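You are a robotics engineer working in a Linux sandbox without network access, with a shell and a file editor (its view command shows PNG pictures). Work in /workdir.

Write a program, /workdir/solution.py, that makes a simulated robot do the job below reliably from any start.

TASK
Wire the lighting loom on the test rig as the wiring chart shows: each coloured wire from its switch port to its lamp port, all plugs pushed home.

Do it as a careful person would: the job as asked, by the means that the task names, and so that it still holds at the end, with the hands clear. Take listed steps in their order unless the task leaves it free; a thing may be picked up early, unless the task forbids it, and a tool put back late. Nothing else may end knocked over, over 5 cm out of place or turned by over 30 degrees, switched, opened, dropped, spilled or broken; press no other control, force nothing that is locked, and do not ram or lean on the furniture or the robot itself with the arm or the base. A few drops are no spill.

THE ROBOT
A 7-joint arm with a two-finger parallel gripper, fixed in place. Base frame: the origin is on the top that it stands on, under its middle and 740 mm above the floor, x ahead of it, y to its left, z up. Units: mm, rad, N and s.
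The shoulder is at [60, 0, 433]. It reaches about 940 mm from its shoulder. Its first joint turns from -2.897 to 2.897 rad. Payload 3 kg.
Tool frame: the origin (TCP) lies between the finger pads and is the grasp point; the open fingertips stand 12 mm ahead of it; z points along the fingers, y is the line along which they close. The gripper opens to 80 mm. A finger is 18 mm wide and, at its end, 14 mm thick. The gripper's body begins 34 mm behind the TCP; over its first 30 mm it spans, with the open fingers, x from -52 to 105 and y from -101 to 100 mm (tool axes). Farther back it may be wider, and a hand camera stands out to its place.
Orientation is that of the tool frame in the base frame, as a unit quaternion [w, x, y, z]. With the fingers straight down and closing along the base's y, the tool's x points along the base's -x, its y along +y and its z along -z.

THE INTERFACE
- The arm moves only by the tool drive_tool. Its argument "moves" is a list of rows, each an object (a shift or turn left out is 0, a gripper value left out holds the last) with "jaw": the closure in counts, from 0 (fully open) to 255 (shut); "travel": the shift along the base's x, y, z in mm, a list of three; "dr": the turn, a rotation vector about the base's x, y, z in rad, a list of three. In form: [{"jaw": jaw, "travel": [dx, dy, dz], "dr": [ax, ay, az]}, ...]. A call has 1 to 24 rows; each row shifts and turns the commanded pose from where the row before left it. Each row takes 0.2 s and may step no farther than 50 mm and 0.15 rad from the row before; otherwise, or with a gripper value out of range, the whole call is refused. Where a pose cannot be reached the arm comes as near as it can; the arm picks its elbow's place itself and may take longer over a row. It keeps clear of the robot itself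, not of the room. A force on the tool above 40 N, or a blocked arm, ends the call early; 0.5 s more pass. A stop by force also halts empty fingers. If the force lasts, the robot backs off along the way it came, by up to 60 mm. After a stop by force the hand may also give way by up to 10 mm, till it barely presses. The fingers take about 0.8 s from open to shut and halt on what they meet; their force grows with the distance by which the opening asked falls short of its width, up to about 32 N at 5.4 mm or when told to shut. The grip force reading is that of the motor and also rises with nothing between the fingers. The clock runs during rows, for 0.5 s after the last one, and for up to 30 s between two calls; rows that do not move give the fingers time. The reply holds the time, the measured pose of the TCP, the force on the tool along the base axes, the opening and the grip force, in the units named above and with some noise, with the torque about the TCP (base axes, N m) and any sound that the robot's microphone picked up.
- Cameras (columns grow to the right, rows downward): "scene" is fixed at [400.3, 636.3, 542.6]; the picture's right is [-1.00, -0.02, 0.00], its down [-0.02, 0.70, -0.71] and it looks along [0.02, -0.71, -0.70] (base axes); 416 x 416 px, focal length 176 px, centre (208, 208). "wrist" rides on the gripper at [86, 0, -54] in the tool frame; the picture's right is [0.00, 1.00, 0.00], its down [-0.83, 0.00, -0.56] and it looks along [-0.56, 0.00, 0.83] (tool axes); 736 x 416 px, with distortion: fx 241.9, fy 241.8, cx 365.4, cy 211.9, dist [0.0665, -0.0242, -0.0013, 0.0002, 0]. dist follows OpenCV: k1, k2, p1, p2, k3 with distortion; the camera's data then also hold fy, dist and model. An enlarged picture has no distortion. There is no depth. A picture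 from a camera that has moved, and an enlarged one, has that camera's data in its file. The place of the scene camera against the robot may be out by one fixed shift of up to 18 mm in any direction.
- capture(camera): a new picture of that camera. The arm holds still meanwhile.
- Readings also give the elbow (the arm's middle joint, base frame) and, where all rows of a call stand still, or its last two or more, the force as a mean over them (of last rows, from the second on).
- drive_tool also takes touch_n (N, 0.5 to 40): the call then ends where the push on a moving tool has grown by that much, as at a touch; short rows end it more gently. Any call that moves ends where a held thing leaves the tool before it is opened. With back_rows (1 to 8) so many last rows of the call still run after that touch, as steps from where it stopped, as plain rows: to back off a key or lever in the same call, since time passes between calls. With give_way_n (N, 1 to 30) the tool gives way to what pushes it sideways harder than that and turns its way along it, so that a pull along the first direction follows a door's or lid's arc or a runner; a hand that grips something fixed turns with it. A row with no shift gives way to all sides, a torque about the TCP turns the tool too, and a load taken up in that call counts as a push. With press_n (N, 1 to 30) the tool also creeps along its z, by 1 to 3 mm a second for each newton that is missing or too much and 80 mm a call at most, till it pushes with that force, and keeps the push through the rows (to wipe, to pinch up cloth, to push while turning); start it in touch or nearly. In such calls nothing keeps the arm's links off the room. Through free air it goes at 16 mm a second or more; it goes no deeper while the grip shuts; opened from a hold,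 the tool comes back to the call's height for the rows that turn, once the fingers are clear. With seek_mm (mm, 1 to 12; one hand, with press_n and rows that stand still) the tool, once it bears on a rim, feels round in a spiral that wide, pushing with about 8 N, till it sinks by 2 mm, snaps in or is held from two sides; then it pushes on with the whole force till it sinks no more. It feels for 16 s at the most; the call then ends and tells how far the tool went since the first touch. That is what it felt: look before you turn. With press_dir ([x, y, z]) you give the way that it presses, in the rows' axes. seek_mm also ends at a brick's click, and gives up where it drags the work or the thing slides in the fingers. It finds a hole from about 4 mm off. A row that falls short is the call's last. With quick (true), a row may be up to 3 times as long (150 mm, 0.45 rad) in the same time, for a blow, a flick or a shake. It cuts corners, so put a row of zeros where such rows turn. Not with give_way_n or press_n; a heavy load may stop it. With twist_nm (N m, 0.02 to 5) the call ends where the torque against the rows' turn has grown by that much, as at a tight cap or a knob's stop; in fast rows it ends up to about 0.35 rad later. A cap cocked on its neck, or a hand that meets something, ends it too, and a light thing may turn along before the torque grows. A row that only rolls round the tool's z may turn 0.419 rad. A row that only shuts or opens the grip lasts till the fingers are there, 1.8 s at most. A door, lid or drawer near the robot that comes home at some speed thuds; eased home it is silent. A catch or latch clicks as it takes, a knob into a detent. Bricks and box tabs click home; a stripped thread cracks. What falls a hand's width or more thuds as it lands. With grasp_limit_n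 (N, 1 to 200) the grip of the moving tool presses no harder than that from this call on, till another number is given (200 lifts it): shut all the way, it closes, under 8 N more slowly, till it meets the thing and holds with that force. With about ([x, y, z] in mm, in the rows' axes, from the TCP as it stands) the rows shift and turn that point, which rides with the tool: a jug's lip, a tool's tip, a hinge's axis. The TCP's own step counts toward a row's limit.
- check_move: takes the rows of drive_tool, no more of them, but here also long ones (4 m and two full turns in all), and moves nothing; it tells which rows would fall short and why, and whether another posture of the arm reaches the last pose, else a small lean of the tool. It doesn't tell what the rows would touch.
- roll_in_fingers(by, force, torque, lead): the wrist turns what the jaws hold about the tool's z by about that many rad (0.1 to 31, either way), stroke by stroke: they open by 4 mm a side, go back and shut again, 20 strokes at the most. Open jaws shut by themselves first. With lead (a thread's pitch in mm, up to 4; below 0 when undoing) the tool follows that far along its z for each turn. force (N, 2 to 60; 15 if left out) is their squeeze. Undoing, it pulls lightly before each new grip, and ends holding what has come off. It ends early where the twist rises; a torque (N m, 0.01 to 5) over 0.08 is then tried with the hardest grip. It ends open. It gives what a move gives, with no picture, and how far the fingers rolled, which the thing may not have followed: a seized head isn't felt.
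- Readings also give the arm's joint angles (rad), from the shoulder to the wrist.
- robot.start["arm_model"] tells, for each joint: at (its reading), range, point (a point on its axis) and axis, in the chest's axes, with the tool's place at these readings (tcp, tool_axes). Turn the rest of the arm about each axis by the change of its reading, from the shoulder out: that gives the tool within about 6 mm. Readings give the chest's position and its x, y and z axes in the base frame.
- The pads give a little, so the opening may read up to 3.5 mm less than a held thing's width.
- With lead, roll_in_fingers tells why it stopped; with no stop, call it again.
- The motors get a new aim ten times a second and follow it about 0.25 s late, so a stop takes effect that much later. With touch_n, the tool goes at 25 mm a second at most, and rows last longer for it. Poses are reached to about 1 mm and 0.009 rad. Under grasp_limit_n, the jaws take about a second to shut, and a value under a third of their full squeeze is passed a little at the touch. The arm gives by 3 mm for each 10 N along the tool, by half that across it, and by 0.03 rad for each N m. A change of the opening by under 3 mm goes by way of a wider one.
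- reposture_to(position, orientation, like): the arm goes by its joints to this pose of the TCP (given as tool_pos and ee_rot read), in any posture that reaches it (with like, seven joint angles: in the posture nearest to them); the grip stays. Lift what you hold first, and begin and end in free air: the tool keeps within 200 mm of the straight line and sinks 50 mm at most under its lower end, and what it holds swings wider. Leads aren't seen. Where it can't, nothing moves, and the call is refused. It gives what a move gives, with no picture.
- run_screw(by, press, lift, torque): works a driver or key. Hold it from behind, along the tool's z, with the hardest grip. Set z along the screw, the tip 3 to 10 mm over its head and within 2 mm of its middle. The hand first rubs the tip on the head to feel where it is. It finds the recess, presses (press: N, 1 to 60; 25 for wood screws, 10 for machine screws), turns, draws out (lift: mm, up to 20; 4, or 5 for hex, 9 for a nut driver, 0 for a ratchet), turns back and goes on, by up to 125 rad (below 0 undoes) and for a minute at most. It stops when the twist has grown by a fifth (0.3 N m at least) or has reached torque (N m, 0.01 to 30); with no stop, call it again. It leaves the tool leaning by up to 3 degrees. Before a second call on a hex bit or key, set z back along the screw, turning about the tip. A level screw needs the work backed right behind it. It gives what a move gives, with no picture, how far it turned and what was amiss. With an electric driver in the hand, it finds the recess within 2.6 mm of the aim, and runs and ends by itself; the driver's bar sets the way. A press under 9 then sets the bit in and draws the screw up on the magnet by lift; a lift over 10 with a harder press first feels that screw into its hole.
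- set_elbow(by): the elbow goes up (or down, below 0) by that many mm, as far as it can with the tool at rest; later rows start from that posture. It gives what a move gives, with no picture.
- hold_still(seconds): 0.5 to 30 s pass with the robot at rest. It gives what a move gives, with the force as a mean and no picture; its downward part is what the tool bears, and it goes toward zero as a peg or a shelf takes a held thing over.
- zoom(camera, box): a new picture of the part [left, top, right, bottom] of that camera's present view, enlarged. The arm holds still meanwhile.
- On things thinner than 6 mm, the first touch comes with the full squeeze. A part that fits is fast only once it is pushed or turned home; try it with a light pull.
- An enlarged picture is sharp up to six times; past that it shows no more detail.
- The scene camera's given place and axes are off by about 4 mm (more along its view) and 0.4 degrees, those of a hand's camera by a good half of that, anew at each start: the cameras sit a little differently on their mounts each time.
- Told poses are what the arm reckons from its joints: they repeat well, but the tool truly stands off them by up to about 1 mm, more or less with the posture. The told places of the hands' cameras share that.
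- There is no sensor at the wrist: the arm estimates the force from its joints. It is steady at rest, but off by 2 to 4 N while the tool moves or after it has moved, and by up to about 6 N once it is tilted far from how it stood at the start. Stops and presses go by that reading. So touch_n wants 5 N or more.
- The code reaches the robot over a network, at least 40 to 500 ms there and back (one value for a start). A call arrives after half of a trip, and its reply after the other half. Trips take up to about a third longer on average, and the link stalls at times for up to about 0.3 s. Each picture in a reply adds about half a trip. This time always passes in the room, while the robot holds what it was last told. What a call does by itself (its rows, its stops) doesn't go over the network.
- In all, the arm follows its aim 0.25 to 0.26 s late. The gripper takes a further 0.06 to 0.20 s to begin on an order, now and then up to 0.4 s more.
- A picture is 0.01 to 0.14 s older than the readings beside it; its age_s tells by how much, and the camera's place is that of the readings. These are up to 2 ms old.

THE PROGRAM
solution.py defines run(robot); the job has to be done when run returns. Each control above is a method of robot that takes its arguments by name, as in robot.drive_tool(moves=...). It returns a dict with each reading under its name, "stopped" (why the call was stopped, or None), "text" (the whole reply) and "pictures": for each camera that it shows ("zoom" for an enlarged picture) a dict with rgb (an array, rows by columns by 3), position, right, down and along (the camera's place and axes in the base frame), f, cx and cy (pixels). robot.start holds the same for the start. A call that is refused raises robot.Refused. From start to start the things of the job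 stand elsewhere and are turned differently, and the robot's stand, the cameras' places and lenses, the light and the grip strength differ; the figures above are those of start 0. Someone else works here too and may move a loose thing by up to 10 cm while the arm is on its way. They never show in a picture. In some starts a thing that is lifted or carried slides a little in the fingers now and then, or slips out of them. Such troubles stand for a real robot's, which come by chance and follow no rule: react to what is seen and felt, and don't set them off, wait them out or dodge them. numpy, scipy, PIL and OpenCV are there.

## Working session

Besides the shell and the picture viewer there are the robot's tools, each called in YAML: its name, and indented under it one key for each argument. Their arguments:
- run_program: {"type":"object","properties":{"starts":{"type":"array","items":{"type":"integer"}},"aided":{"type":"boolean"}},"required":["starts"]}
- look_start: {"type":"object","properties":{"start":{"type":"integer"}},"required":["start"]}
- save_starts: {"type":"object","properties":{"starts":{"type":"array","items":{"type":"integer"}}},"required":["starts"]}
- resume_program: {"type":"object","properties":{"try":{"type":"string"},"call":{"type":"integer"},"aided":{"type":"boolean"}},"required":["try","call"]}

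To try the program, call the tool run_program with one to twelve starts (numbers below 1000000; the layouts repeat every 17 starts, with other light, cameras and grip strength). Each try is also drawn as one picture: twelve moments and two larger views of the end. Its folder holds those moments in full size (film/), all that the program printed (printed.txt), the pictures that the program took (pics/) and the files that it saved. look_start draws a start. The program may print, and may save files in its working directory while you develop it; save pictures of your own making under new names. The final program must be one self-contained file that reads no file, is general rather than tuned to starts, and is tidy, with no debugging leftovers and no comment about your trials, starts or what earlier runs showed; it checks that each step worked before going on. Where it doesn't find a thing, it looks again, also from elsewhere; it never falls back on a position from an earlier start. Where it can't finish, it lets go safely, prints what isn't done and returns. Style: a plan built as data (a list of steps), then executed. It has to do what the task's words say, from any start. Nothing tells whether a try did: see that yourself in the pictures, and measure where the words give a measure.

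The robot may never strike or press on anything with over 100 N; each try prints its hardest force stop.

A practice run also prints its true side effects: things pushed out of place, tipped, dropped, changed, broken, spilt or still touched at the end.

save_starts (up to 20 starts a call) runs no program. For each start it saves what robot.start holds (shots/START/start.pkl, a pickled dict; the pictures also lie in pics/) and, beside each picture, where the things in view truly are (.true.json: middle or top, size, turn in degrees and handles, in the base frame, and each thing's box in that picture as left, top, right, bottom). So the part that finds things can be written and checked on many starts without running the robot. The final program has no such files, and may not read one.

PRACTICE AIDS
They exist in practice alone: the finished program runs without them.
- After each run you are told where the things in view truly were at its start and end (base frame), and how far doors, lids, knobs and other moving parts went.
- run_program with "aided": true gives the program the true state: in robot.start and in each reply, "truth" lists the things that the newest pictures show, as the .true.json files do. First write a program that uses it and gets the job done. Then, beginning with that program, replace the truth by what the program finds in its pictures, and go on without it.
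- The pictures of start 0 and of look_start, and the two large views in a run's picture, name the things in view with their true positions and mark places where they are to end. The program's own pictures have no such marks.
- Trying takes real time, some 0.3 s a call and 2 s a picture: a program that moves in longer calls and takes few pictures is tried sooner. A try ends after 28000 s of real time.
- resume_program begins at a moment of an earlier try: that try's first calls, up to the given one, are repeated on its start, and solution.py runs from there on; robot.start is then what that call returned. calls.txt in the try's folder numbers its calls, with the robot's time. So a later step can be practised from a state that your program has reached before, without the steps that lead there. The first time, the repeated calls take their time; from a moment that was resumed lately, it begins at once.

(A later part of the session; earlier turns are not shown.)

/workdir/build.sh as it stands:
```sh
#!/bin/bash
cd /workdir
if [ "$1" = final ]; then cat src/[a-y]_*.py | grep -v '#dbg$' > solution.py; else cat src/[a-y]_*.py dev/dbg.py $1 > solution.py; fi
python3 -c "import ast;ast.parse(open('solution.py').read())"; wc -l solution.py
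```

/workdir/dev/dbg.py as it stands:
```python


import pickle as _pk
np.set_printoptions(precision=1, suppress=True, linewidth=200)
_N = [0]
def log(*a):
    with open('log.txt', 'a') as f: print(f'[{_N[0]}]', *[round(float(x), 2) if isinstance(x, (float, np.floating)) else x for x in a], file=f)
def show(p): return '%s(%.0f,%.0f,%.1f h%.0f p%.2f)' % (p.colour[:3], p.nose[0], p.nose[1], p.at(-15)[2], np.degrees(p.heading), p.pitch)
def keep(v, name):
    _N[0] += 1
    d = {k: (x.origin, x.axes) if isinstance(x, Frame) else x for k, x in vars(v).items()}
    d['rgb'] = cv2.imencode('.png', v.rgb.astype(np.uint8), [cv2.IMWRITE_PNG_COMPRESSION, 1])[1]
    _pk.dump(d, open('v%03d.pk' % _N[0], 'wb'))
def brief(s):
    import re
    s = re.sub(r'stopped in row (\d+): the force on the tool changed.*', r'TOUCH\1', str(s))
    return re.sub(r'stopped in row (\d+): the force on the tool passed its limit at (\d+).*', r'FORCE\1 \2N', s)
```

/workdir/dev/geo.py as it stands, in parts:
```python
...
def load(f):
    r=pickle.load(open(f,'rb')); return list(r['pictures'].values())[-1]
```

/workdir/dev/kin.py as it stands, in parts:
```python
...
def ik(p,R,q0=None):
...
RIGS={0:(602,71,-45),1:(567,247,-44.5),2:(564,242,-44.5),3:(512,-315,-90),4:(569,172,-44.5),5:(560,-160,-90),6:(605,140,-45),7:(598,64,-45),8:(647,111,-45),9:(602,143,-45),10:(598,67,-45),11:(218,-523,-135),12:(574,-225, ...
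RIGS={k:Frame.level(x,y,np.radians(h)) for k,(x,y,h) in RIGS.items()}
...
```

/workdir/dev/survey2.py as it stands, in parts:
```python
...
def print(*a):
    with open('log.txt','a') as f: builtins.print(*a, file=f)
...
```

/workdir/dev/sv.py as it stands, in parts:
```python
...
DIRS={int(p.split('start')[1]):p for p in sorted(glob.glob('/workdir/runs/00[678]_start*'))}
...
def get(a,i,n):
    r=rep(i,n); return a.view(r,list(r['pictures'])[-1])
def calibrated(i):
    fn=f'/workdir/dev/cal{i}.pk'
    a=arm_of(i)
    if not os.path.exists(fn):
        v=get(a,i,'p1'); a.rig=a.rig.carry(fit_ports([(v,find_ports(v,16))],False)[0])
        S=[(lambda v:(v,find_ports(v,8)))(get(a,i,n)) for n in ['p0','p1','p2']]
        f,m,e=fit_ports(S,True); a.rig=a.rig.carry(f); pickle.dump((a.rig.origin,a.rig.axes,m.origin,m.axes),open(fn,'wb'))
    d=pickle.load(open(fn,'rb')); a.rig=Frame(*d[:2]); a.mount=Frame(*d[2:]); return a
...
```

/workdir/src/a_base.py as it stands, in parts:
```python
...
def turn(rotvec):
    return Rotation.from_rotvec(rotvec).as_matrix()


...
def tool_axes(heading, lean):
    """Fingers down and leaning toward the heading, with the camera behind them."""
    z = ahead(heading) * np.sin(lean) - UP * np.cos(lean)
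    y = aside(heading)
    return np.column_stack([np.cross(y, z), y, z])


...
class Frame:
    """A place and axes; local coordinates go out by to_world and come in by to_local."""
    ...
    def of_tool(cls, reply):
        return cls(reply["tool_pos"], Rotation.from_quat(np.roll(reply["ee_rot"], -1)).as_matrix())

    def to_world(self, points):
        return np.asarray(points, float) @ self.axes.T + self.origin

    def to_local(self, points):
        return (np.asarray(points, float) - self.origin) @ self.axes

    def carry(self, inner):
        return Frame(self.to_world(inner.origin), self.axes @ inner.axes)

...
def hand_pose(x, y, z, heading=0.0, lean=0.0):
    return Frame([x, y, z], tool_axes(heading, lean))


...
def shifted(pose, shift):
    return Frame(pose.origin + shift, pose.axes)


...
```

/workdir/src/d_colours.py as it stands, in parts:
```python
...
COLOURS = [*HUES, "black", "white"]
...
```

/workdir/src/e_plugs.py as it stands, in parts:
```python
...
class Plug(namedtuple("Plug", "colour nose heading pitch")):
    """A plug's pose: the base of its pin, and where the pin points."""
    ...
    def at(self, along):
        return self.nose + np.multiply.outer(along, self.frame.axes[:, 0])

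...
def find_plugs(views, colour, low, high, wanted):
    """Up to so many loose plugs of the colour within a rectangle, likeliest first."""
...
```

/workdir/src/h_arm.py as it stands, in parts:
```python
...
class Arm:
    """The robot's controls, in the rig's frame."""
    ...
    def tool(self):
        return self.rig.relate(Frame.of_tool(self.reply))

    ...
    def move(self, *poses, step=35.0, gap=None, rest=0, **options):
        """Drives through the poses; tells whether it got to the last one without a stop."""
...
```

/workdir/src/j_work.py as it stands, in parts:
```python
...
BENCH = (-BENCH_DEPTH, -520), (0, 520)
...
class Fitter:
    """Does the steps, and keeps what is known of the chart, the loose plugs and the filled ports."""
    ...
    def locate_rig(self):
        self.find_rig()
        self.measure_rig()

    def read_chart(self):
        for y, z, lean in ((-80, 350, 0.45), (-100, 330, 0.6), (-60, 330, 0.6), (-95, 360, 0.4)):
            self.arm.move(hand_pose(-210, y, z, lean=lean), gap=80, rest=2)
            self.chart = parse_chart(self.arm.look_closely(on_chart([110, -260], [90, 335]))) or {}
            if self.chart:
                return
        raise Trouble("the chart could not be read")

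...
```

```bash
cd /workdir && cat dev/kin.py; python3 - <<'E'
import pickle,numpy as np
s=pickle.load(open('shots/0/start.pkl','rb'))
print(s['arm_model'])
print(s.keys())
E
head -c 1500 runs/012_start0/calls.txt; ls runs/012_start0 | grep -v '^v'; grep -h "=====" runs/010_start*/log.txt | head -8; for r in 5 7 3; do grep "=====" runs/012_start$r/log.txt | awk 'NR%5==1' | head -8; done
```

```text
from lib import *
d0=pickle.load(open('/workdir/shots/0/start.pkl','rb')); M=d0['arm_model']
AT=np.array(M['at']);RG=np.array(M['range']);PT=np.array(M['point'])+[0,0,433];AX=np.array(M['axis']);TCP=np.array(M['tcp'])+[0,0,433];TA=np.array(M['tool_axes']).T
def rod(a,t):
    K=np.array([[0,-a[2],a[1]],[a[2],0,-a[0]],[-a[1],a[0],0]]);return np.eye(3)+np.sin(t)*K+(1-np.cos(t))*K@K
def fk(q):
    R=np.eye(3);t=np.zeros(3);P=[];A=[]
    for i in range(7):
        P.append(R@PT[i]+t);A.append(R@AX[i])
        Ri=rod(AX[i]/np.linalg.norm(AX[i]),q[i]-AT[i]); t=t+R@(PT[i]-Ri@PT[i]); R=R@Ri
    return R@TCP+t,R@TA,np.array(P),np.array(A)
def ik(p,R,q0=None):
    az=np.arctan2(p[1],p[0]-60)
    if q0 is None: q0=np.array([az,0.4,0,2.5,0,0.2,np.clip(wrap(az-np.arctan2(-R[1,0],-R[0,0])+.78)-.78,-3.6,2)])
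    def f(q):
        x,Q,_,_=fk(q); return np.r_[x-p,200*Rotation.from_matrix(Q@R.T).as_rotvec(),0.3*(q-q0)]
    def J(q):
        x,Q,P,A=fk(q); return np.vstack([np.cross(A,x-P).T,200*A.T,0.3*np.eye(7)])
    r=least_squares(f,np.clip(q0,RG[:,0]+.01,RG[:,1]-.01),J,bounds=(RG[:,0],RG[:,1]),max_nfev=150)
    return r.x,np.linalg.norm(r.fun[:6])
RIGS={0:(602,71,-45),1:(567,247,-44.5),2:(564,242,-44.5),3:(512,-315,-90),4:(569,172,-44.5),5:(560,-160,-90),6:(605,140,-45),7:(598,64,-45),8:(647,111,-45),9:(602,143,-45),10:(598,67,-45),11:(218,-523,-135),12:(574,-225,-90),13:(604,79,-45),14:(606,142,-45),15:(604,73,-45),16:(572,179,-45)}
RIGS={k:Frame.level(x,y,np.radians(h)) for k,(x,y,h) in RIGS.items()}
if __name__=='__main__':
    for i in range(17):
        m=pickle.load(open(f'/workdir/shots/{i}/start.pkl','rb')); print(i,m['chest position'],m['arm_model']['point'][0],RIGS[i].to_local([60,0,0]))
    for i in [0,4,5,3,1]:
        F=RIGS[i]
        for name,p,h,lean,roll in [('over',(-200,-45,330),0,.6,0),('RIGHT',(-20,-345,48),0,0,0),('RIGHT',(-20,-345,48),0,.2,0),('RIGHT',(-50,-345,48),0,.2,0),('RIGHT',(-50,-345,48),0,.2,-.3),('RIGHT',(-50,-345,48),0,.35,-.3),('pick',(-80,-340,14),0,0,0),('pick',(-80,-340,14),0,.2,0),('pick',(-80,-340,64),0,.2,0),('pick',(-80,-340,64),0,0,0),('pick',(-130,-340,14),0,0,0)]:
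            q,e=ik(F.to_world(p),F.axes@turn([roll,0,0])@tool_axes(h,lean)); print(i,name,p,lean,roll,q,round(e,1),'elbow',F.to_local(fk(q)[2][3]).round())
{'at': [1.06954, -0.23038, 0.02391, 2.50559, 0.00698, 0.86568, 1.08786], 'range': [[-2.86234, 2.86234], [-1.72788, 1.72788], [-2.86234, 2.86234], [0.10472, 3.03687], [-2.86234, 2.86234], [-0.57596, 3.12414], [-3.64774, 2.07694]], 'point': [[60.0, 0.0, 0.0], [60.0, 0.0, 0.0], [25.3, -63.3, 307.7], [62.2, 8.1, 326.5], [222.2, 314.9, 140.7], [222.2, 314.9, 140.7], [263.1, 392.9, 33.8]], 'axis': [[0.0, 0.0, 1.0], [-0.877, 0.4805, 0.0], [-0.1097, -0.2003, 0.9736], [-0.888, 0.4599, -0.0055], [0.3536, 0.675, -0.6476], [-0.8859, 0.4639, -0.0001], [0.0005, 0.0007, -1.0]], 'slides': [False, False, False, False, False, False, False], 'tcp': [263.1, 393.0, -66.2], 'tool_axes': [[-1.0, -0.0005, -0.0005], [-0.0005, 1.0, 0.0007], [0.0005, 0.0007, -1.0]]}
dict_keys(['stopped', 'text', 't', 'tool_pos', 'ee_rot', 'ft_force', 'ft_torque', 'opening', 'finger_force', 'joint angles', 'elbow', 'chest position', 'chest axes', 'pictures', 'arm_model'])
1 1.1 s drive_tool
2 3.6 s drive_tool
3 5.6 s drive_tool
4 5.8 s capture
5 8.8 s drive_tool
6 9.0 s capture
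7 10.9 s drive_tool
8 11.1 s capture
9 13.8 s drive_tool
10 14.1 s capture
11 16.6 s drive_tool
12 16.8 s capture
13 19.3 s drive_tool
14 19.6 s capture
15 22.1 s drive_tool
16 22.3 s capture
17 24.8 s drive_tool
18 25.1 s capture
19 29.2 s drive_tool
20 29.4 s zoom
21 32.3 s drive_tool
22 32.5 s capture
23 34.6 s drive_tool
24 34.9 s capture
25 37.0 s drive_tool
26 37.2 s capture
27 39.5 s drive_tool
28 39.7 s capture
29 41.5 s drive_tool
30 41.8 s capture
31 50.9 s drive_tool
32 51.1 s capture
33 53.0 s drive_tool
34 53.3 s capture
35 55.2 s drive_tool
36 55.4 s capture
37 57.2 s check_move
38 59.2 s drive_tool
39 59.4 s capture
40 61.6 s drive_tool
41 63.4 s drive_tool
42 64.5 s drive_tool
43 65.9 s drive_tool
44 67.4 s drive_tool
45 67.7 s check_move
46 68.8 s drive_tool
47 70.8 s drive_tool
48 71.0 s zoom
49 72.7 s drive_tool
50 76.1 s drive_tool
51 77.0 s drive_tool
52 78.6 s drive_tool
53 79.9 s drive_tool
54 81.9 s drive_tool
55 82.1 s capture
56 84.0 s drive_tool
57 84.3 s capture
58 86.2 s drive_tool
59 86.4 s capture
60 88.0 s check_move
61 90.0 s drive_tool
62 90.2 s capture
63 92.4 s drive_tool
64 94.2 s drive_tool
65 95.3 s drive_tool
66 96.6 s drive_tool
67 98.2 s drive_tool
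68 98.4 s check_move
69 99.6 s drive_tool
70 101.5 s drive_tool
71 101.8 s zoom
72 103.5 s drive_tool
73 106.8 s drive_tool
74 107.8 s drive_tool
75 108.9 s drive_tool
76 110.2 s drivcalls.txt
film
film.png
log.txt
pics
printed.txt
solution.py
[14] ===== yellow SWITCH 3 36.1
[50] ===== yellow TAIL LAMP: TAIL 192.1
[86] ===== white SWITCH 4 349.8
[122] ===== white HEADLAMP: LOW 500.0
[158] ===== green SWITCH 5 658.0
[185] ===== green INDICATOR: LEFT 762.7
[212] ===== black SWITCH 1 870.1
[248] ===== black HEADLAMP: EARTH 1017.8
[14] ===== black SWITCH 1 37.1 [ 2.7 -1.3 -2.4  0.7 -0.5  1.3  1.6]
[44] ===== red SWITCH 6 171.2 [ 2.2 -0.5 -2.6  2.7 -0.9  0.2  2. ]
[59] ===== yellow SWITCH 3 211.4 [ 2.1 -0.5 -2.6  2.7 -0.9  0.1  1.9]
[89] ===== white SWITCH 4 354.3 [ 1.5 -1.  -2.1  2.4 -1.3  0.7  2. ]
[117] ===== blue HEADLAMP: HIGH 471.8 [ 2.6 -1.4 -2.4  1.  -1.2  1.1  1.9]
[150] ===== green SWITCH 5 616.9 [ 2.4 -1.  -2.5  1.7 -1.1  0.9  2.1]
[165] ===== green INDICATOR: LEFT 660.6 [ 1.2 -1.1 -2.   2.6 -1.6  0.9  2.1]
[180] ===== orange INDICATOR: RIGHT 702.7 [ 2.1 -0.4 -2.4  3.   0.8 -0.2  0.5]
[14] ===== orange INDICATOR: RIGHT 35.5 [ 2.9 -1.6 -1.6  1.2 -1.4  1.5  1.7]
[40] ===== green SWITCH 5 183.5 [ 1.9 -1.5 -1.9  2.4 -1.8  1.3  2.1]
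[78] ===== blue HEADLAMP: HIGH 380.8 [ 2.8 -1.5 -1.8  1.5 -1.8  1.4  2.1]
[112] ===== red SWITCH 6 566.2 [ 1.3 -1.4 -2.1  2.7 -2.3  1.3  1.8]
[136] ===== white HEADLAMP: LOW 696.3 [ 2.1 -1.5 -1.9  2.2 -2.   1.3  2. ]
[163] ===== blue HEADLAMP: HIGH 779.3 [ 2.8 -1.5 -1.8  1.5 -1.8  1.4  2. ]
[208] ===== white HEADLAMP: LOW 961.1 [ 2.2 -1.4 -2.   1.9 -1.3  1.1  1.7]
[236] ===== white HEADLAMP: LOW 1050.8 [ 2.2 -1.4 -1.9  1.9 -1.4  1.1  1.7]
[14] ===== white SWITCH 4 45.0 [ 2.4 -1.3 -2.3  0.9 -0.6  1.3  1.4]
[44] ===== black HEADLAMP: EARTH 218.1 [ 2.4 -1.3 -2.5  1.1 -1.2  1.   1.7]
[64] ===== blue HEADLAMP: HIGH 304.4 [ 2.1 -1.3 -2.3  1.4 -1.1  1.   1.7]
[88] ===== yellow SWITCH 3 496.7 [ 0.7 -1.3 -2.1  2.7 -2.2  1.2  1.9]
[149] ===== green SWITCH 5 953.3 [ 1.6 -0.7 -2.4  2.5 -1.5  0.5  0. ]
```

View /workdir/runs/012_start0/film.png

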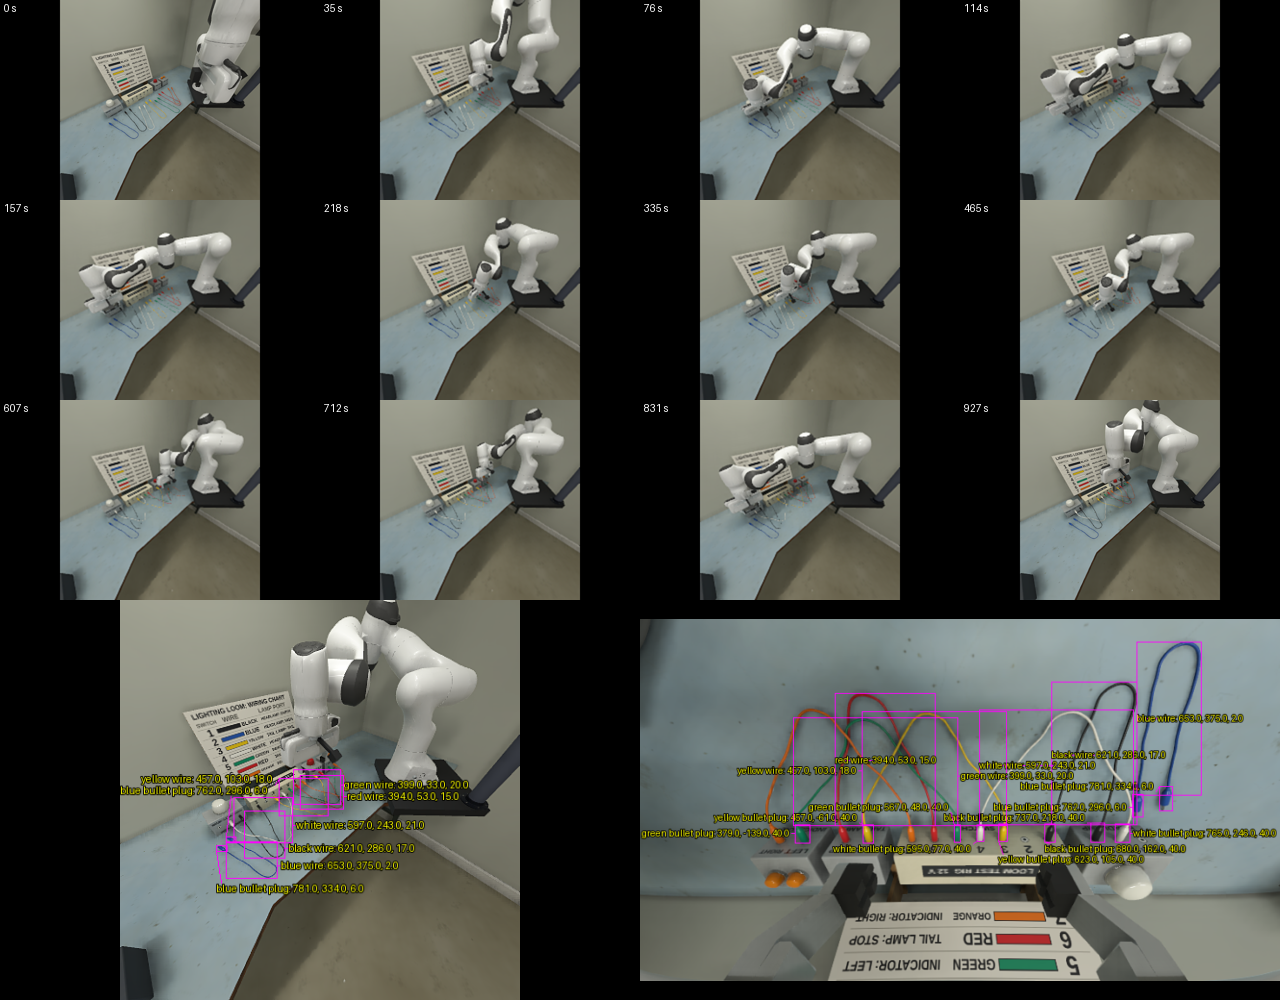

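```bash
cd /workdir && cat > dev/t15.py <<'E'
from kin import *
poses={'high':(-200,-70,430,0,0),'rig':(-200,-70,300,0,.15),'cal0':(-130,0,130,0,.35),'cal2':(-110,-230,130,0,.25),'chart':(-210,-80,350,0,.45),'s1':(-120,-240,190,0,-.25),'s2':(-170,-110,190,0,-.25),'s3':(-120,20,190,0,-.25),'insp':(-32,-295,105,0,-.15),'R80':(-62,-345,80,0,.3),'R':(-20,-345,50,0,.3),'pick':(-100,-340,15,0,.3),'pick80':(-100,-340,80,0,.3),'H':(-20,280,50,0,.3),'blue':(-70,330,15,0.3,.3),'bi':(-32,380,105,0,-.15)}
print(list(poses))
for i in range(17):
    F=RIGS[i]; out=[]
    for n,(x,y,z,h,l) in poses.items():
        q,e=ik(F.to_world([x,y,z]),F.axes@tool_axes(h,l)); out.append('%5.2f%s'%(q[1],'*' if e>1 else ' '))
    print('%2d'%i,F.to_local([60,0,0])[:2].round(),' '.join(out))
F=RIGS[0]
for n,(x,y,z,h,l) in poses.items():
    print(n,ik(F.to_world([x,y,z]),F.axes@tool_axes(h,l)))
E
cd dev && python3 t15.py; cd ..; cat > dev/x2.py <<'E'

_drive = Arm.drive
def _d(self, rows, **o):
    r = _drive(self, rows, **o)
    log('   q', len(rows), self.tool.origin, np.array(self.reply['joint angles']).round(2).tolist(), self.rig.to_local(self.reply['elbow']))
    return r
Arm.drive = _d
def run(robot):
    f = Fitter(robot); a = f.arm
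    f.locate_rig(); f.read_chart()
    def rep(pose):
        w = a.rig.carry(pose); b = np.arctan2(w.origin[1], w.origin[0]-60)
        t=a.reply['t']
        a.reply = robot.reposture_to(position=w.origin.tolist(), orientation=np.roll(Rotation.from_matrix(w.axes).as_quat(), 1).tolist(), like=[b, .3, 0, 2.3, 0, .5, 1.0])
        a.order = Frame.of_tool(a.reply)
        log('REP', a.reply['t']-t, a.tool.origin, a.reply['joint angles'], a.reply['text'][:600])
    rep(hand_pose(-200, 0, 250))
    for k in range(2):
        for p in [(-120,-240,190,0,-.25),(-170,-110,190,0,-.25),(-120,280,190,0,-.25),(-32,-295,105,0,-.15),(-100,-340,80,0,.3),(-62,-120,80,0,.3),(-62,-345,80,0,.3),(-62,280,80,0,.3),(-32,380,105,0,-.15),(-100,0,80,-.7,.3),(-100,0,80,2.3,0),(-100,0,80,0,0)]:
            a.move(hand_pose(*p), rest=2)
        t=a.reply['t']
        a.reply = robot.set_elbow(by=100); log('ELB', a.reply['t']-t, a.reply['joint angles'], a.reply['text'][:300])
E
./build.sh dev/x2.py
```

```text
['high', 'rig', 'cal0', 'cal2', 'chart', 's1', 's2', 's3', 'insp', 'R80', 'R', 'pick', 'pick80', 'H', 'blue', 'bi']
 0 [-333. -433.] -0.49  -0.28   0.57   0.34  -0.47  -0.08   0.06   0.35   0.34   0.58*  0.70*  0.84*  0.59*  1.32   1.65*  1.50*
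 1 [-188. -532.] -0.25  -0.04   0.58   0.36  -0.12  -0.08   0.17   0.44   0.33   0.85*  0.78*  0.95*  0.85*  1.59*  1.65*  1.51*
 2 [-190. -526.] -0.27  -0.06   0.58   0.36  -0.14  -0.09   0.16   0.43   0.33   0.86*  0.78*  0.95*  0.85*  1.59*  1.65*  1.51*
 3 [-315. -452.] -0.45  -0.24   0.57   0.33  -0.40  -0.09   0.08   0.36   0.33   0.59*  0.71*  0.86*  0.63*  1.40   1.65*  1.50*
 4 [-242. -479.] -0.41  -0.19   0.55   0.43  -0.31  -0.15   0.08   0.36   0.31   0.78*  0.74*  0.94*  0.89*  1.46   1.65*  1.50*
 5 [-160. -500.] -0.35  -0.12   0.53   0.36  -0.21  -0.19   0.10   0.37   0.35   0.89*  0.80*  0.97*  0.87*  1.59   1.65*  1.50*
 6 [-286. -484.] -0.37  -0.16   0.57   0.34  -0.30  -0.08   0.12   0.40   0.33   0.62*  0.73*  0.90*  0.74*  1.59*  1.65*  1.50*
 7 [-335. -426.] -0.52  -0.30   0.56   0.42  -0.49  -0.09   0.05   0.33   0.34   0.58*  0.70*  0.83*  0.59*  1.29   1.58   1.50*
 8 [-337. -494.] -0.31  -0.11   0.61   0.37  -0.25   0.01   0.18   0.46   0.37   0.63*  0.74*  0.87*  0.63*  1.60*  1.66*  1.51*
 9 [-282. -484.] -0.38  -0.16   0.57   0.34  -0.30  -0.08   0.12   0.40   0.33   0.63*  0.73*  0.90*  0.76*  1.59*  1.65*  1.50*
10 [-333. -428.] -0.51  -0.29   0.56   0.42  -0.49  -0.09   0.05   0.34   0.34   0.58*  0.70*  0.83*  0.59*  1.30   1.64   1.50*
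11 [-258. -482.] -0.40  -0.18   0.56   0.38  -0.30  -0.12   0.09   0.38   0.32   0.55*  0.73*  0.93*  0.85*  1.58   1.65*  1.50*
12 [-225. -514.] -0.31  -0.09   0.57   0.35  -0.19  -0.09   0.14   0.42   0.33   0.78*  0.76*  0.94*  0.88*  1.59*  1.65*  1.51*
13 [-329. -441.] -0.48  -0.26   0.57   0.34  -0.44  -0.08   0.07   0.35   0.34   0.59*  0.71*  0.84*  0.60*  1.35   1.65*  1.50*
14 [-286. -486.] -0.37  -0.15   0.57   0.34  -0.29  -0.07   0.12   0.41   0.33   0.63*  0.73*  0.90*  0.74*  1.59*  1.65*  1.50*
15 [-333. -436.] -0.48  -0.27   0.57   0.34  -0.45  -0.08   0.07   0.35   0.34   0.58*  0.70*  0.84*  0.59*  1.34   1.65*  1.50*
16 [-235. -489.] -0.38  -0.16   0.55   0.39  -0.27  -0.13   0.10   0.38   0.32   0.79*  0.74*  0.95*  0.90*  1.59*  1.65*  1.50*
high (array([ 0.43, -0.49, -0.  ,  2.57, -0.  ,  1.07,  1.22]), np.float64(0.0004817628635863002))
rig (array([ 0.37, -0.28,  0.1 ,  2.77, -0.2 ,  0.61,  1.42]), np.float64(0.00046692564067921924))
cal0 (array([ 1.12,  0.57, -0.65,  2.5 , -0.1 ,  0.1 ,  1.45]), np.float64(0.0013434602811357415))
cal2 (array([ 0.41,  0.34, -0.17,  3.01,  0.45, -0.37,  0.6 ]), np.float64(0.0011674585179163022))
chart (array([ 0.29, -0.47,  0.31,  2.8 , -0.45,  0.75,  1.69]), np.float64(0.0006900241061593381))
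s1 (array([-0.01, -0.08, -0.07,  2.94,  0.33,  0.5 ,  0.4 ]), np.float64(0.0006585167655262932))
s2 (array([0.25, 0.06, 0.04, 2.74, 0.46, 0.5 , 0.65]), np.float64(0.0008749389515891435))
s3 (array([0.16, 0.35, 0.14, 2.3 , 0.29, 0.64, 0.83]), np.float64(0.0005449693762202836))
insp (array([-0.52,  0.34,  0.14,  2.78,  0.08,  0.16,  0.32]), np.float64(0.0004862618950380304))
R80 (array([-0.06,  0.58, -0.27,  2.98,  0.  , -0.58,  0.52]), np.float64(19.609750896705343))
R (array([-0.21,  0.7 , -0.2 ,  2.83,  0.  , -0.58,  0.44]), np.float64(16.289267798952654))
pick (array([ 0.14,  0.84, -0.28,  2.87,  0.  , -0.58,  0.76]), np.float64(42.278896734035584))
pick80 (array([ 0.14,  0.59, -0.33,  3.04,  0.  , -0.58,  0.67]), np.float64(27.48712585789919))
H (array([ 0.53,  1.32, -0.2 ,  0.98, -0.14,  0.76,  1.37]), np.float64(0.0030122561859770975))
blue (array([ 0.57,  1.65, -0.26,  0.47, -0.  ,  0.87,  1.1 ]), np.float64(4.267064114212867))
bi (array([ 0.37,  1.5 ,  0.14,  0.47, -0.  ,  1.05,  1.17]), np.float64(58.93183172956133))
1278 solution.py
```

run_program:
  starts: [0,5]
  aided: true

```text
start 0: the program ran to its end; ended at 120 s after 49 calls; force stops 0; side effects: none; picture: runs/013_start0/film.png
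truly, at the start (base frame, mm): blue wire middle [653.0, 375.0, 2.0]; blue bullet plug middle [781.0, 334.0, 6.0], turned -117.0 degrees; blue bullet plug middle [762.0, 296.0, 6.0], turned -117.0 degrees; black wire middle [591.0, 307.0, 2.0]; black bullet plug middle [701.0, 230.0, 6.0], turned -134.0 degrees; black bullet plug middle [672.0, 200.0, 6.0], turned -134.0 degrees; white wire middle [517.0, 280.0, 2.0]; white bullet plug middle [599.0, 173.0, 6.0], turned -152.0 degrees; white bullet plug middle [562.0, 153.0, 6.0], turned -152.0 degrees; yellow wire middle [445.0, 197.0, 2.0]; yellow bullet plug middle [551.0, 114.0, 6.0], turned -137.0 degrees; yellow bullet plug middle [520.0, 86.0, 6.0], turned -137.0 degrees; green wire middle [344.0, 152.0, 2.0]; green bullet plug middle [465.0, 91.0, 6.0], turned -125.0 degrees; green bullet plug middle [440.0, 57.0, 6.0], turned -125.0 degrees; red wire middle [319.0, 69.0, 3.0]
truly, at the end (base frame, mm): blue wire middle [653.0, 375.0, 2.0]; blue bullet plug middle [781.0, 334.0, 6.0], turned -117.0 degrees; blue bullet plug middle [762.0, 296.0, 6.0], turned -117.0 degrees; black wire middle [591.0, 307.0, 2.0]; black bullet plug middle [701.0, 230.0, 6.0], turned -134.0 degrees; black bullet plug middle [672.0, 200.0, 6.0], turned -134.0 degrees; white wire middle [517.0, 280.0, 2.0]; white bullet plug middle [599.0, 173.0, 6.0], turned -152.0 degrees; white bullet plug middle [562.0, 153.0, 6.0], turned -152.0 degrees; yellow wire middle [445.0, 197.0, 2.0]; yellow bullet plug middle [551.0, 114.0, 6.0], turned -137.0 degrees; yellow bullet plug middle [520.0, 86.0, 6.0], turned -137.0 degrees; green wire middle [344.0, 152.0, 2.0]; green bullet plug middle [465.0, 91.0, 6.0], turned -125.0 degrees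; green bullet plug middle [440.0, 57.0, 6.0], turned -125.0 degrees; red wire middle [319.0, 69.0, 3.0]

start 5: the program ran to its end; ended at 112 s after 49 calls; force stops 0; side effects: none; picture: runs/013_start5/film.png
truly, at the start (base frame, mm): blue wire middle [814.0, 27.0, 2.0]; black wire middle [749.0, 86.0, 3.0]; black bullet plug middle [746.0, -55.0, 6.0], turned 173.0 degrees; black bullet plug middle [720.0, -36.0, 6.0], turned 180.0 degrees; white wire middle [682.0, 8.0, 2.0]; white bullet plug middle [674.0, -123.0, 6.0], turned 173.0 degrees; white bullet plug middle [631.0, -119.0, 6.0], turned 166.0 degrees; yellow wire middle [547.0, 66.0, 2.0]; yellow bullet plug middle [580.0, -67.0, 6.0], turned -167.0 degrees; yellow bullet plug middle [538.0, -65.0, 6.0], turned -177.0 degrees; green wire middle [454.0, 0.0, 3.0]; green bullet plug middle [481.0, -129.0, 6.0], turned -170.0 degrees; green bullet plug middle [439.0, -136.0, 6.0], turned -170.0 degrees; red wire middle [476.0, 112.0, 2.0]; red bullet plug middle [490.0, -13.0, 6.0], turned 177.0 degrees; red bullet plug middle [461.0, -27.0, 6.0], turned -179.0 degrees
truly, at the end (base frame, mm): blue wire middle [814.0, 27.0, 2.0]; blue bullet plug middle [858.0, -101.0, 6.0], turned -170.0 degrees; blue bullet plug middle [816.0, -108.0, 6.0], turned -170.0 degrees; black wire middle [749.0, 86.0, 3.0]; black bullet plug middle [746.0, -55.0, 6.0], turned 173.0 degrees; black bullet plug middle [720.0, -36.0, 6.0], turned 180.0 degrees; white wire middle [682.0, 8.0, 2.0]; white bullet plug middle [674.0, -123.0, 6.0], turned 173.0 degrees; white bullet plug middle [631.0, -119.0, 6.0], turned 166.0 degrees; yellow wire middle [547.0, 66.0, 2.0]; yellow bullet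 plug middle [580.0, -67.0, 6.0], turned -167.0 degrees; yellow bullet plug middle [538.0, -65.0, 6.0], turned -177.0 degrees; green wire middle [454.0, 0.0, 3.0]; green bullet plug middle [481.0, -129.0, 6.0], turned -170.0 degrees; green bullet plug middle [439.0, -136.0, 6.0], turned -170.0 degrees; red wire middle [476.0, 112.0, 2.0]
```

```bash
cd /workdir && cut -c1-420 runs/013_start0/log.txt; cut -c1-120 runs/013_start5/log.txt | tail -32
```

```text
[0]    q 2 [262.8 392.4 429.6] [1.06, -0.32, 0.03, 2.42, 0.01, 1.04, 1.08] [ 48.  -15.9 759. ]
[0]    q 8 [-199.7  -70.4  429.3] [0.69, -0.54, -0.17, 2.6, -0.1, 1.08, 1.34] [-310.4 -522.   745.9]
[0]    q 6 [-199.7  -70.1  300. ] [0.62, -0.31, -0.1, 2.8, -0.29, 0.63, 1.52] [-308.3 -447.5  758.9]
[1] rig 0.96
[1]    q 8 [-130.3    0.2  129.9] [0.68, 0.46, -0.36, 2.44, -0.96, 0.2, 2.06] [-291.4 -216.1  682.9]
[2] calib [-1.7  4.6  0. ] [ 0.  0. -0.] 0.1 [11]
[2]    q 4 [-70.2   0.1 110.4] [1.08, 0.74, -0.78, 2.36, -0.79, 0.04, 2.07] [-353.9 -170.8  626. ]
[3]    q 9 [-110.2 -230.1  129.7] [1.0, 0.53, -1.0, 2.99, -0.65, -0.41, 1.52] [-307.5 -224.6  682.9]
[4]    q 8 [-99.2 -59.9 119.7] [0.96, 0.65, -0.8, 2.6, -0.82, -0.38, 1.36] [-317.3 -189.3  650. ]
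[5]    q 8 [-45.5  -0.3 119.8] [-0.16, 0.56, 0.3, 2.26, -0.33, 0.39, 1.2] [-157.9 -275.9  657.9]
[6]    q 8 [-99.9  60.4 120.5] [0.78, 0.64, -0.37, 2.13, -0.24, 0.52, 2.07] [-303.2 -183.6  640.9]
[7]    q 8 [-109.7  219.8  120.4] [0.8, 0.9, -0.33, 1.66, -0.16, 0.56, 1.5] [-310.1 -137.   570.1]
[8] calib [-0.6  0.1  0. ] [ 1.2  0.3 -0.9] 0.05 [11, 8, 5, 7, 5, 9]
[8]    q 14 [-210.1  -79.9  349.4] [1.16, -0.5, -0.56, 2.75, -0.89, 0.98, 2.01] [-259.1 -501.8  744.1]
[9] chart 1.0 [93. 95. 88. 94. 92. 84. 91.] [18. 63. 31. 60. 20. 18. 21.]
[9] REP 2.7 [-199.8    0.5  249.5] [0.848, 0.056, -0.356, 2.553, 0.042, 0.538, 1.243] t: 31.4
tool_pos: [461.1, 213.3, 249.5]
ee_rot: [-0.001, 0.382, 0.924, 0.0]
ft_force: [-1.0, 0.8, -1.1]
ft_torque: [0.0, 0.02, -0.14]
opening: 80.0
finger_force: 0.1
joint angles: [0.848, 0.056, -0.356, 2.553, 0.042, 0.538, 1.243]
elbow: [144.0, 52.2, 744.0]
chest position: [0.1, 0.1, 433.1]
chest axes: [[1.0, 0.0, 0.0], [0.0, 1.0, 0.0], [0.0, 0.0, 1.0]]
[9]    q 10 [-120.1 -240.6  190.9] [0.54, -0.12, -0.66, 2.94, 0.18, 0.49, 0.5] [-275.9 -418.3  754.1]
[9]    q 6 [-170.7 -109.7  189.2] [0.76, 0.08, -0.46, 2.74, 0.54, 0.52, 0.6] [-293.8 -337.2  742.8]
[9]    q 14 [-119.5  280.1  190.8] [0.62, 1.0, -0.28, 1.16, 0.52, 1.14, 0.99] [-260.5 -132.7  538. ]
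[9]    q 19 [ -31.7 -295.6  104.8] [0.17, 0.38, -0.36, 2.72, 0.86, 0.28, -0.23] [-199.6 -295.3  697. ]
[9]    q 6 [-100.5 -340.1   79.7] [0.69, 0.61, -0.63, 2.76, 2.84, 0.32, -1.88] [-261.2 -204.2  653.8]
[9]    q 9 [ -61.4 -119.9   80.3] [0.62, 0.71, -0.25, 2.22, 2.38, -0.16, -1.17] [-267.5 -173.8  620. ]
[9]    q 9 [ -62.5 -345.    79.9] [0.86, 0.76, -0.76, 2.74, 2.54, 0.42, -1.48] [-295.8 -169.5  620.9]
[9]    q 20 [-61.7 280.3  79.7] [0.99, 1.4, -0.84, 1.13, 0.73, 0.84, 1.05] [-336.7 -107.6  430.9]
[9]    q 6 [-50.5 316.8  89.9] [0.64, 1.59, -0.74, 0.45, 0.67, 1.17, 1.15] [-231.3 -130.8  367.1]
[9]    q 12 [-99.9  -0.2  79.7] [1.44, 1.07, -0.91, 2.2, 1.04, 0.62, 1.28] [-464.7 -154.7  539.9]
[9]    q 24 [-99.5   0.   80.3] [0.65, 0.64, -0.25, 2.32, 0.65, 0.21, -1.48] [-279.7 -187.5  639.9]
[9]    q 4 [-99.7   0.3  80. ] [0.61, 0.63, -0.22, 2.31, 0.55, 0.25, -1.63] [-270.1 -190.8  641.1]
[9]    q 22 [-100.6   -0.2   80.7] [1.02, 0.75, -0.59, 2.25, 1.07, 0.44, 0.33] [-350.3 -164.4  617. ]
[9] ELB 1.5 [0.654, 0.634, -0.26, 2.307, 0.63, 0.262, 0.616] t: 75.7
tool_pos: [530.7, 142.5, 80.3]
ee_rot: [0.001, 0.383, 0.924, 0.001]
ft_force: [-2.0, 0.7, 1.3]
ft_torque: [0.26, -0.13, -0.11]
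opening: 80.0
finger_force: 0.0
joint angles: [0.654, 0.634, -0.26, 2.307, 0.63, 0.262, 0.616]
elbow: [272.0, 135.9, 640.2]
out of reach, approached as far as the ar
[9]    q 10 [-120.2 -240.   189.5] [0.38, -0.1, -0.48, 2.94, 0.24, 0.49, 0.47] [-280.5 -409.9  755.1]
[9]    q 6 [-169.9 -109.7  190.1] [0.58, 0.07, -0.28, 2.74, 0.51, 0.52, 0.61] [-289.5 -340.1  742.8]
[9]    q 14 [-119.5  279.6  189.9] [0.57, 0.99, -0.19, 1.17, 0.44, 1.12, 1.02] [-251.2 -136.2  540. ]
[9]    q 19 [ -32.1 -295.2  105.6] [0.04, 0.36, -0.25, 2.74, 0.75, 0.25, -0.16] [-191.1 -310.9  701.1]
[9]    q 6 [ -99.8 -339.9   79.7] [1.18, 0.87, -0.79, 2.83, 2.54, 0.52, -1.19] [-387.  -154.6  591.9]
[9]    q 9 [ -62.1 -119.8   79.6] [0.76, 0.72, -0.32, 2.33, 1.97, -0.09, -0.67] [-300.  -168.2  620. ]
[9]    q 9 [ -62.2 -345.3   80.4] [1.07, 0.9, -0.84, 2.77, 2.45, 0.54, -1.23] [-352.9 -146.3  585.7]
[9]    q 20 [-61.8 279.8  79.6] [0.99, 1.41, -0.85, 1.13, 0.74, 0.85, 1.05] [-338.2 -107.5  429.9]
[9]    q 6 [-51.4 315.9  89.4] [0.66, 1.58, -0.77, 0.5, 0.71, 1.16, 1.14] [-238.  -127.1  372. ]
[9]    q 12 [-100.6    0.6   79.5] [1.39, 1.01, -0.86, 2.21, 0.96, 0.57, 1.31] [-449.2 -154.6  554.9]
[9]    q 24 [-99.4   0.   80.1] [0.41, 0.61, -0.08, 2.34, 0.24, 0.18, -1.28] [-236.5 -206.2  645.9]
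[9]    q 3 [-99.5  -0.4  80.2] [0.38, 0.6, -0.06, 2.34, 0.19, 0.2, -1.37] [-230.8 -209.1  646. ]
[9]    q 22 [-100.1    0.3   79.8] [0.86, 0.69, -0.44, 2.27, 0.9, 0.36, 0.44] [-316.2 -173.   628.9]
[9] ELB 1.4 [0.546, 0.62, -0.178, 2.318, 0.464, 0.234, 0.737] t: 120.1
tool_pos: [531.6, 142.3, 79.9]
ee_rot: [0.0, 0.383, 0.924, 0.001]
ft_force: [-2.5, 0.9, 1.5]
ft_torque: [0.1, -0.06, -0.29]
opening: 80.0
finger_force: 0.1
joint angles: [0.546, 0.62, -0.178, 2.318, 0.464, 0.234, 0.737]
elbow: [280.8, 117.0, 643.0]
out of reach, approached as far as the arm
tool_pos: [573.3, -75.7, 79.2]
ee_rot: [0.002, 0.706, 0.708, 0.001]
ft_force: [3.6, -0.7, -1.3]
ft_torque: [0.07, 0.27, -0.12]
opening: 79.9
finger_force: 0.0
joint angles: [0.147, 0.663, -0.222, 2.229, 0.492, 0.29, 1.065]
elbow: [318.1, 19.9, 631.9]
out of reach, approached as far as the ar
[9]    q 10 [-119.9 -239.9  190. ] [-0.1, -0.13, -0.1, 3.01, 0.65, 0.38, 0.74] [-164.  -473.9  757. ]
[9]    q 6 [-169.7 -110.2  190.1] [-0.01, 0.13, -0.02, 2.66, 0.63, 0.44, 0.96] [-173.  -391.1  736. ]
[9]    q 14 [-119.7  280.3  190. ] [-0.09, 1.24, -0.09, 0.7, 0.36, 1.25, 1.33] [-139.8 -190.   456.9]
[9]    q 19 [ -32.8 -295.   105.4] [-0.72, 0.32, 0.31, 2.88, 1.18, 0.04, -0.03] [ -80.8 -367.2  708.9]
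[9]    q 6 [ -88.4 -333.    83.8] [0.55, 0.58, -0.48, 2.75, 2.88, 0.12, -1.19] [-265.  -292.8  656. ]
[9]    q 9 [ -62.1 -119.9   80.1] [0.05, 0.75, -0.03, 2.13, 2.32, -0.39, -0.76] [-186.6 -238.   608.2]
[9]    q 9 [ -61.9 -344.8   79.6] [0.86, 0.76, -0.61, 2.81, 2.61, 0.24, -0.7] [-345.9 -303.7  615.9]
[9]    q 20 [-62.4 273.6  80. ] [0.13, 1.63, -0.87, 0.45, 0.62, 1.17, 1.46] [-154.7 -196.1  360. ]
[9]    q 6 [-61.6 273.7  80.7] [0.11, 1.63, -0.82, 0.43, 0.57, 1.18, 1.47] [-150.6 -196.9  358. ]
[9]    q 10 [-100.    -0.    80.2] [0.94, 1.13, -0.95, 2.05, 0.99, 0.82, 1.63] [-383.8 -278.8  524.1]
[9]    q 24 [-99.6   0.2  79.9] [0.24, 0.68, -0.3, 2.22, 0.62, 0.3, -1.2] [-214.7 -254.9  628.9]
[9]    q 3 [-99.6   0.5  79.8] [0.21, 0.68, -0.28, 2.21, 0.58, 0.32, -1.29] [-207.9 -255.1  630. ]
[9]    q 22 [-100.8    0.1   80.4] [0.61, 0.82, -0.64, 2.16, 1.07, 0.53, 0.7] [-293.8 -258.8  600. ]
[9] ELB 1.5 [0.117, 0.658, -0.201, 2.229, 0.438, 0.295, 1.108] t: 111.8
tool_pos: [573.9, -75.0, 80.3]
ee_rot: [-0.002, 0.708, 0.706, -0.001]
ft_force: [2.1, -0.7, -1.2]
ft_torque: [0.0, 0.09, -0.17]
opening: 79.9
finger_force: 0.1
joint angles: [0.117, 0.658, -0.201, 2.229, 0.438, 0.295, 1.108]
elbow: [316.9, 14.0, 634.0]
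out of reach, approached as far as the
```

```bash
cd /workdir/dev && cat sv.py | head -40; cat > t16.py <<'E'
from kin import *
from sv import *
def stretch(pose,sh):
    l=pose.to_local(sh); return np.hypot(np.hypot(l[0],l[1])-88,l[2]+207)
print(np.linalg.norm(PT[3]-PT[1])+np.linalg.norm(PT[4]-PT[3]), PT[5]-TCP)
ALL={}
for i in range(17):
    F=RIGS[i]; sh=F.to_local([60,0,433])
    out=[]
    for r in (0,.15,.3):
        home=Frame([0,280,40],turn([r,0,0])).carry(hand_pose(-21,0,9.8,0,.3))
        out.append('%.0f/%.0f'%(stretch(shifted(home,[6,0,0]),sh),stretch(shifted(home,[-42,0,0]),sh)))
    T=json.load(open(glob.glob(f'/workdir/shots/{i}/pics/*scene.true.json')[0]))
    T=T if isinstance(T,list) else T['things']
    if i==0: print(T[:3])
    print(i,sh.round(),out)
E
python3 t16.py
```

```text
from lib import *
DIRS={int(p.split('start')[1]):p for p in sorted(glob.glob('/workdir/runs/00[678]_start*'))}
class Fake: pass
def arm_of(i):
    r=Fake(); r.start=pickle.load(open(DIRS[i]+'/start.pkl','rb')); a=Arm(r)
    a.rig=Frame(*pickle.load(open(DIRS[i]+'/c.pkl','rb'))['rig']); return a
def rep(i,n): return pickle.load(open(f'{DIRS[i]}/{n}.pkl','rb'))
def get(a,i,n):
    r=rep(i,n); return a.view(r,list(r['pictures'])[-1])
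def calibrated(i):
    fn=f'/workdir/dev/cal{i}.pk'
    a=arm_of(i)
    if not os.path.exists(fn):
        v=get(a,i,'p1'); a.rig=a.rig.carry(fit_ports([(v,find_ports(v,16))],False)[0])
        S=[(lambda v:(v,find_ports(v,8)))(get(a,i,n)) for n in ['p0','p1','p2']]
        f,m,e=fit_ports(S,True); a.rig=a.rig.carry(f); pickle.dump((a.rig.origin,a.rig.axes,m.origin,m.axes),open(fn,'wb'))
    d=pickle.load(open(fn,'rb')); a.rig=Frame(*d[:2]); a.mount=Frame(*d[2:]); return a
def plugs_true(a,r):
    out=[]
    for t in r['truth']:
        if 'plug' in t['name']:
            h=np.radians(t['yaw']+90); d=ahead(h)@a.rig.axes
            out.append((t['name'].split()[0],a.rig.to_local(t['centre']),np.arctan2(d[1],d[0])))
    return out
PAL=dict(red=(255,0,0),orange=(255,140,0),yellow=(255,255,0),green=(0,200,0),blue=(0,60,255),black=(0,0,0),white=(255,255,255))
def paint(v):
    m=colour_maps(v); im=np.full(v.rgb.shape,128.)
    for c in m: im+=m[c][...,None]*(np.array(PAL[c])-128.)
    return im.clip(0,255).astype(np.uint8)
719.3519076415856 [-40.9 -78.1 206.9]
[{'name': 'blue wire', 'centre': [653.0, 375.0, 2.0], 'corners': [[579.0, 431.0, 2.0], [562.0, 405.0, 2.0], [739.0, 308.0, 6.0], [758.0, 345.0, 6.0]], 'top_z': 6.0, 'box': [110, 251, 163, 289]}, {'name': 'blue bullet plug', 'centre': [781.0, 334.0, 6.0], 'size': [11.0, 11.0, 45.0], 'yaw': -117.0, 'tilt': 90, 'foot_top_z': [0.0, 11.0], 'box': [100, 255, 111, 261]}, {'name': 'blue bullet plug', 'centre': [762.0, 296.0, 6.0], 'size': [11.0, 11.0, 45.0], 'yaw': -117.0, 'tilt': 90, 'foot_top_z': [0.0, 11.0], 'box': [110, 246, 120, 252]}]
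0 [-333. -433.  433.] ['698/683', '676/661', '659/643']
1 [-188. -532.  433.] ['755/750', '731/725', '711/704']
2 [-190. -526.  433.] ['750/744', '726/720', '706/699']
3 [-315. -452.  433.] ['709/695', '687/673', '669/655']
4 [-242. -479.  433.] ['715/706', '692/682', '673/663']
5 [-160. -500.  433.] ['721/717', '697/692', '677/672']
6 [-286. -484.  433.] ['730/719', '708/696', '689/677']
7 [-335. -426.  433.] ['692/677', '670/654', '653/637']
8 [-337. -494.  433.] ['754/740', '731/717', '713/698']
9 [-282. -484.  433.] ['729/718', '706/695', '688/676']
10 [-333. -428.  433.] ['693/678', '671/656', '654/638']
11 [-258. -482.  433.] ['721/711', '698/687', '679/668']
12 [-225. -514.  433.] ['744/737', '720/712', '701/692']
13 [-329. -441.  433.] ['703/688', '681/666', '664/648']
14 [-286. -486.  433.] ['732/721', '709/697', '691/678']
15 [-333. -436.  433.] ['701/686', '679/663', '662/646']
16 [-235. -489.  433.] ['722/714', '699/690', '680/670']
```

```bash
cd /workdir/dev && cat t10.py | head -30; cat > t17.py <<'E'
from kin import *
from sv import *
from multiprocessing import Pool
def stretch(pose,sh):
    l=pose.to_local(sh); return np.hypot(np.hypot(l[0],l[1])-88,l[2]+207)
def f(i):
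    a=calibrated(i); names=sorted(os.path.basename(p)[:-4] for p in glob.glob(DIRS[i]+'/s[0-9]*.pkl'))
    V=[get(a,i,n) for n in names]
    return [tuple(p) for c in COLOURS for p in find_plugs(V,c,*BENCH,2)]
if not os.path.exists('allplugs.pk'):
    pickle.dump(Pool(4).map(f,range(17)),open('allplugs.pk','wb'))
A=pickle.load(open('allplugs.pk','rb'))
for i in range(17):
    sh=RIGS[i].to_local([60,0,433]); P=sorted([Plug(*p) for p in A[i]],key=lambda p:-p.nose[1])
    print(i,len(P),' '.join('%s:%.0f'%(show(p)[:-7],stretch(hand_pose(*p.at(-21)[:2],15.3,p.heading,.3),sh)) for p in P[:4]),'|',' '.join(show(p)[:-7] for p in P[-3:]))
E
python3 t17.py
```

```text
from sv import *
for i in map(int,sys.argv[1:]):
    a=calibrated(i); V=[get(a,i,n) for n in ['t0','t1','t2']]
    t=time.time(); out=[]; P=[]
    for c in COLOURS:
        for p in find_plugs(V,c,(-320,-480),(0,480),2):
            out.append(f'{c[:3]}({p.nose[0]:.0f},{p.nose[1]:.0f},{p.at(-15)[2]:.0f},{np.degrees(p.heading):.0f})'); P.append(tuple(p))
    print(i,len(out),round(time.time()-t),' '.join(out)); pickle.dump(P,open(f'plugs{i}.pk','wb'))multiprocessing.pool.RemoteTraceback: 
"""
Traceback (most recent call last):
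  File "/workdir/dev/t17.py", line 9, in f
    return [tuple(p) for c in COLOURS for p in find_plugs(V,c,*BENCH,2)]
                                               ~~~~~~~~~~^^^^^^^^^^^^^^
  File "/workdir/src/e_plugs.py", line 141, in find_plugs
    guesses = spot_plugs(views, colour, low, high, level)
  File "/workdir/src/e_plugs.py", line 87, in spot_plugs
    shares = colour_at(views, colour, points)
  File "/workdir/src/e_plugs.py", line 64, in colour_at
    return (seen / known).astype(np.float32)
           ^^^^^^^^^^^^^^^^^^^^^
AttributeError: 'float' object has no attribute 'astype'
"""

The above exception was the direct cause of the following exception:

Traceback (most recent call last):
  File "/workdir/dev/t17.py", line 11, in <module>
    pickle.dump(Pool(4).map(f,range(17)),open('allplugs.pk','wb'))
                ~~~~~~~~~~~^^^^^^^^^^^^^
AttributeError: 'float' object has no attribute 'astype'
```

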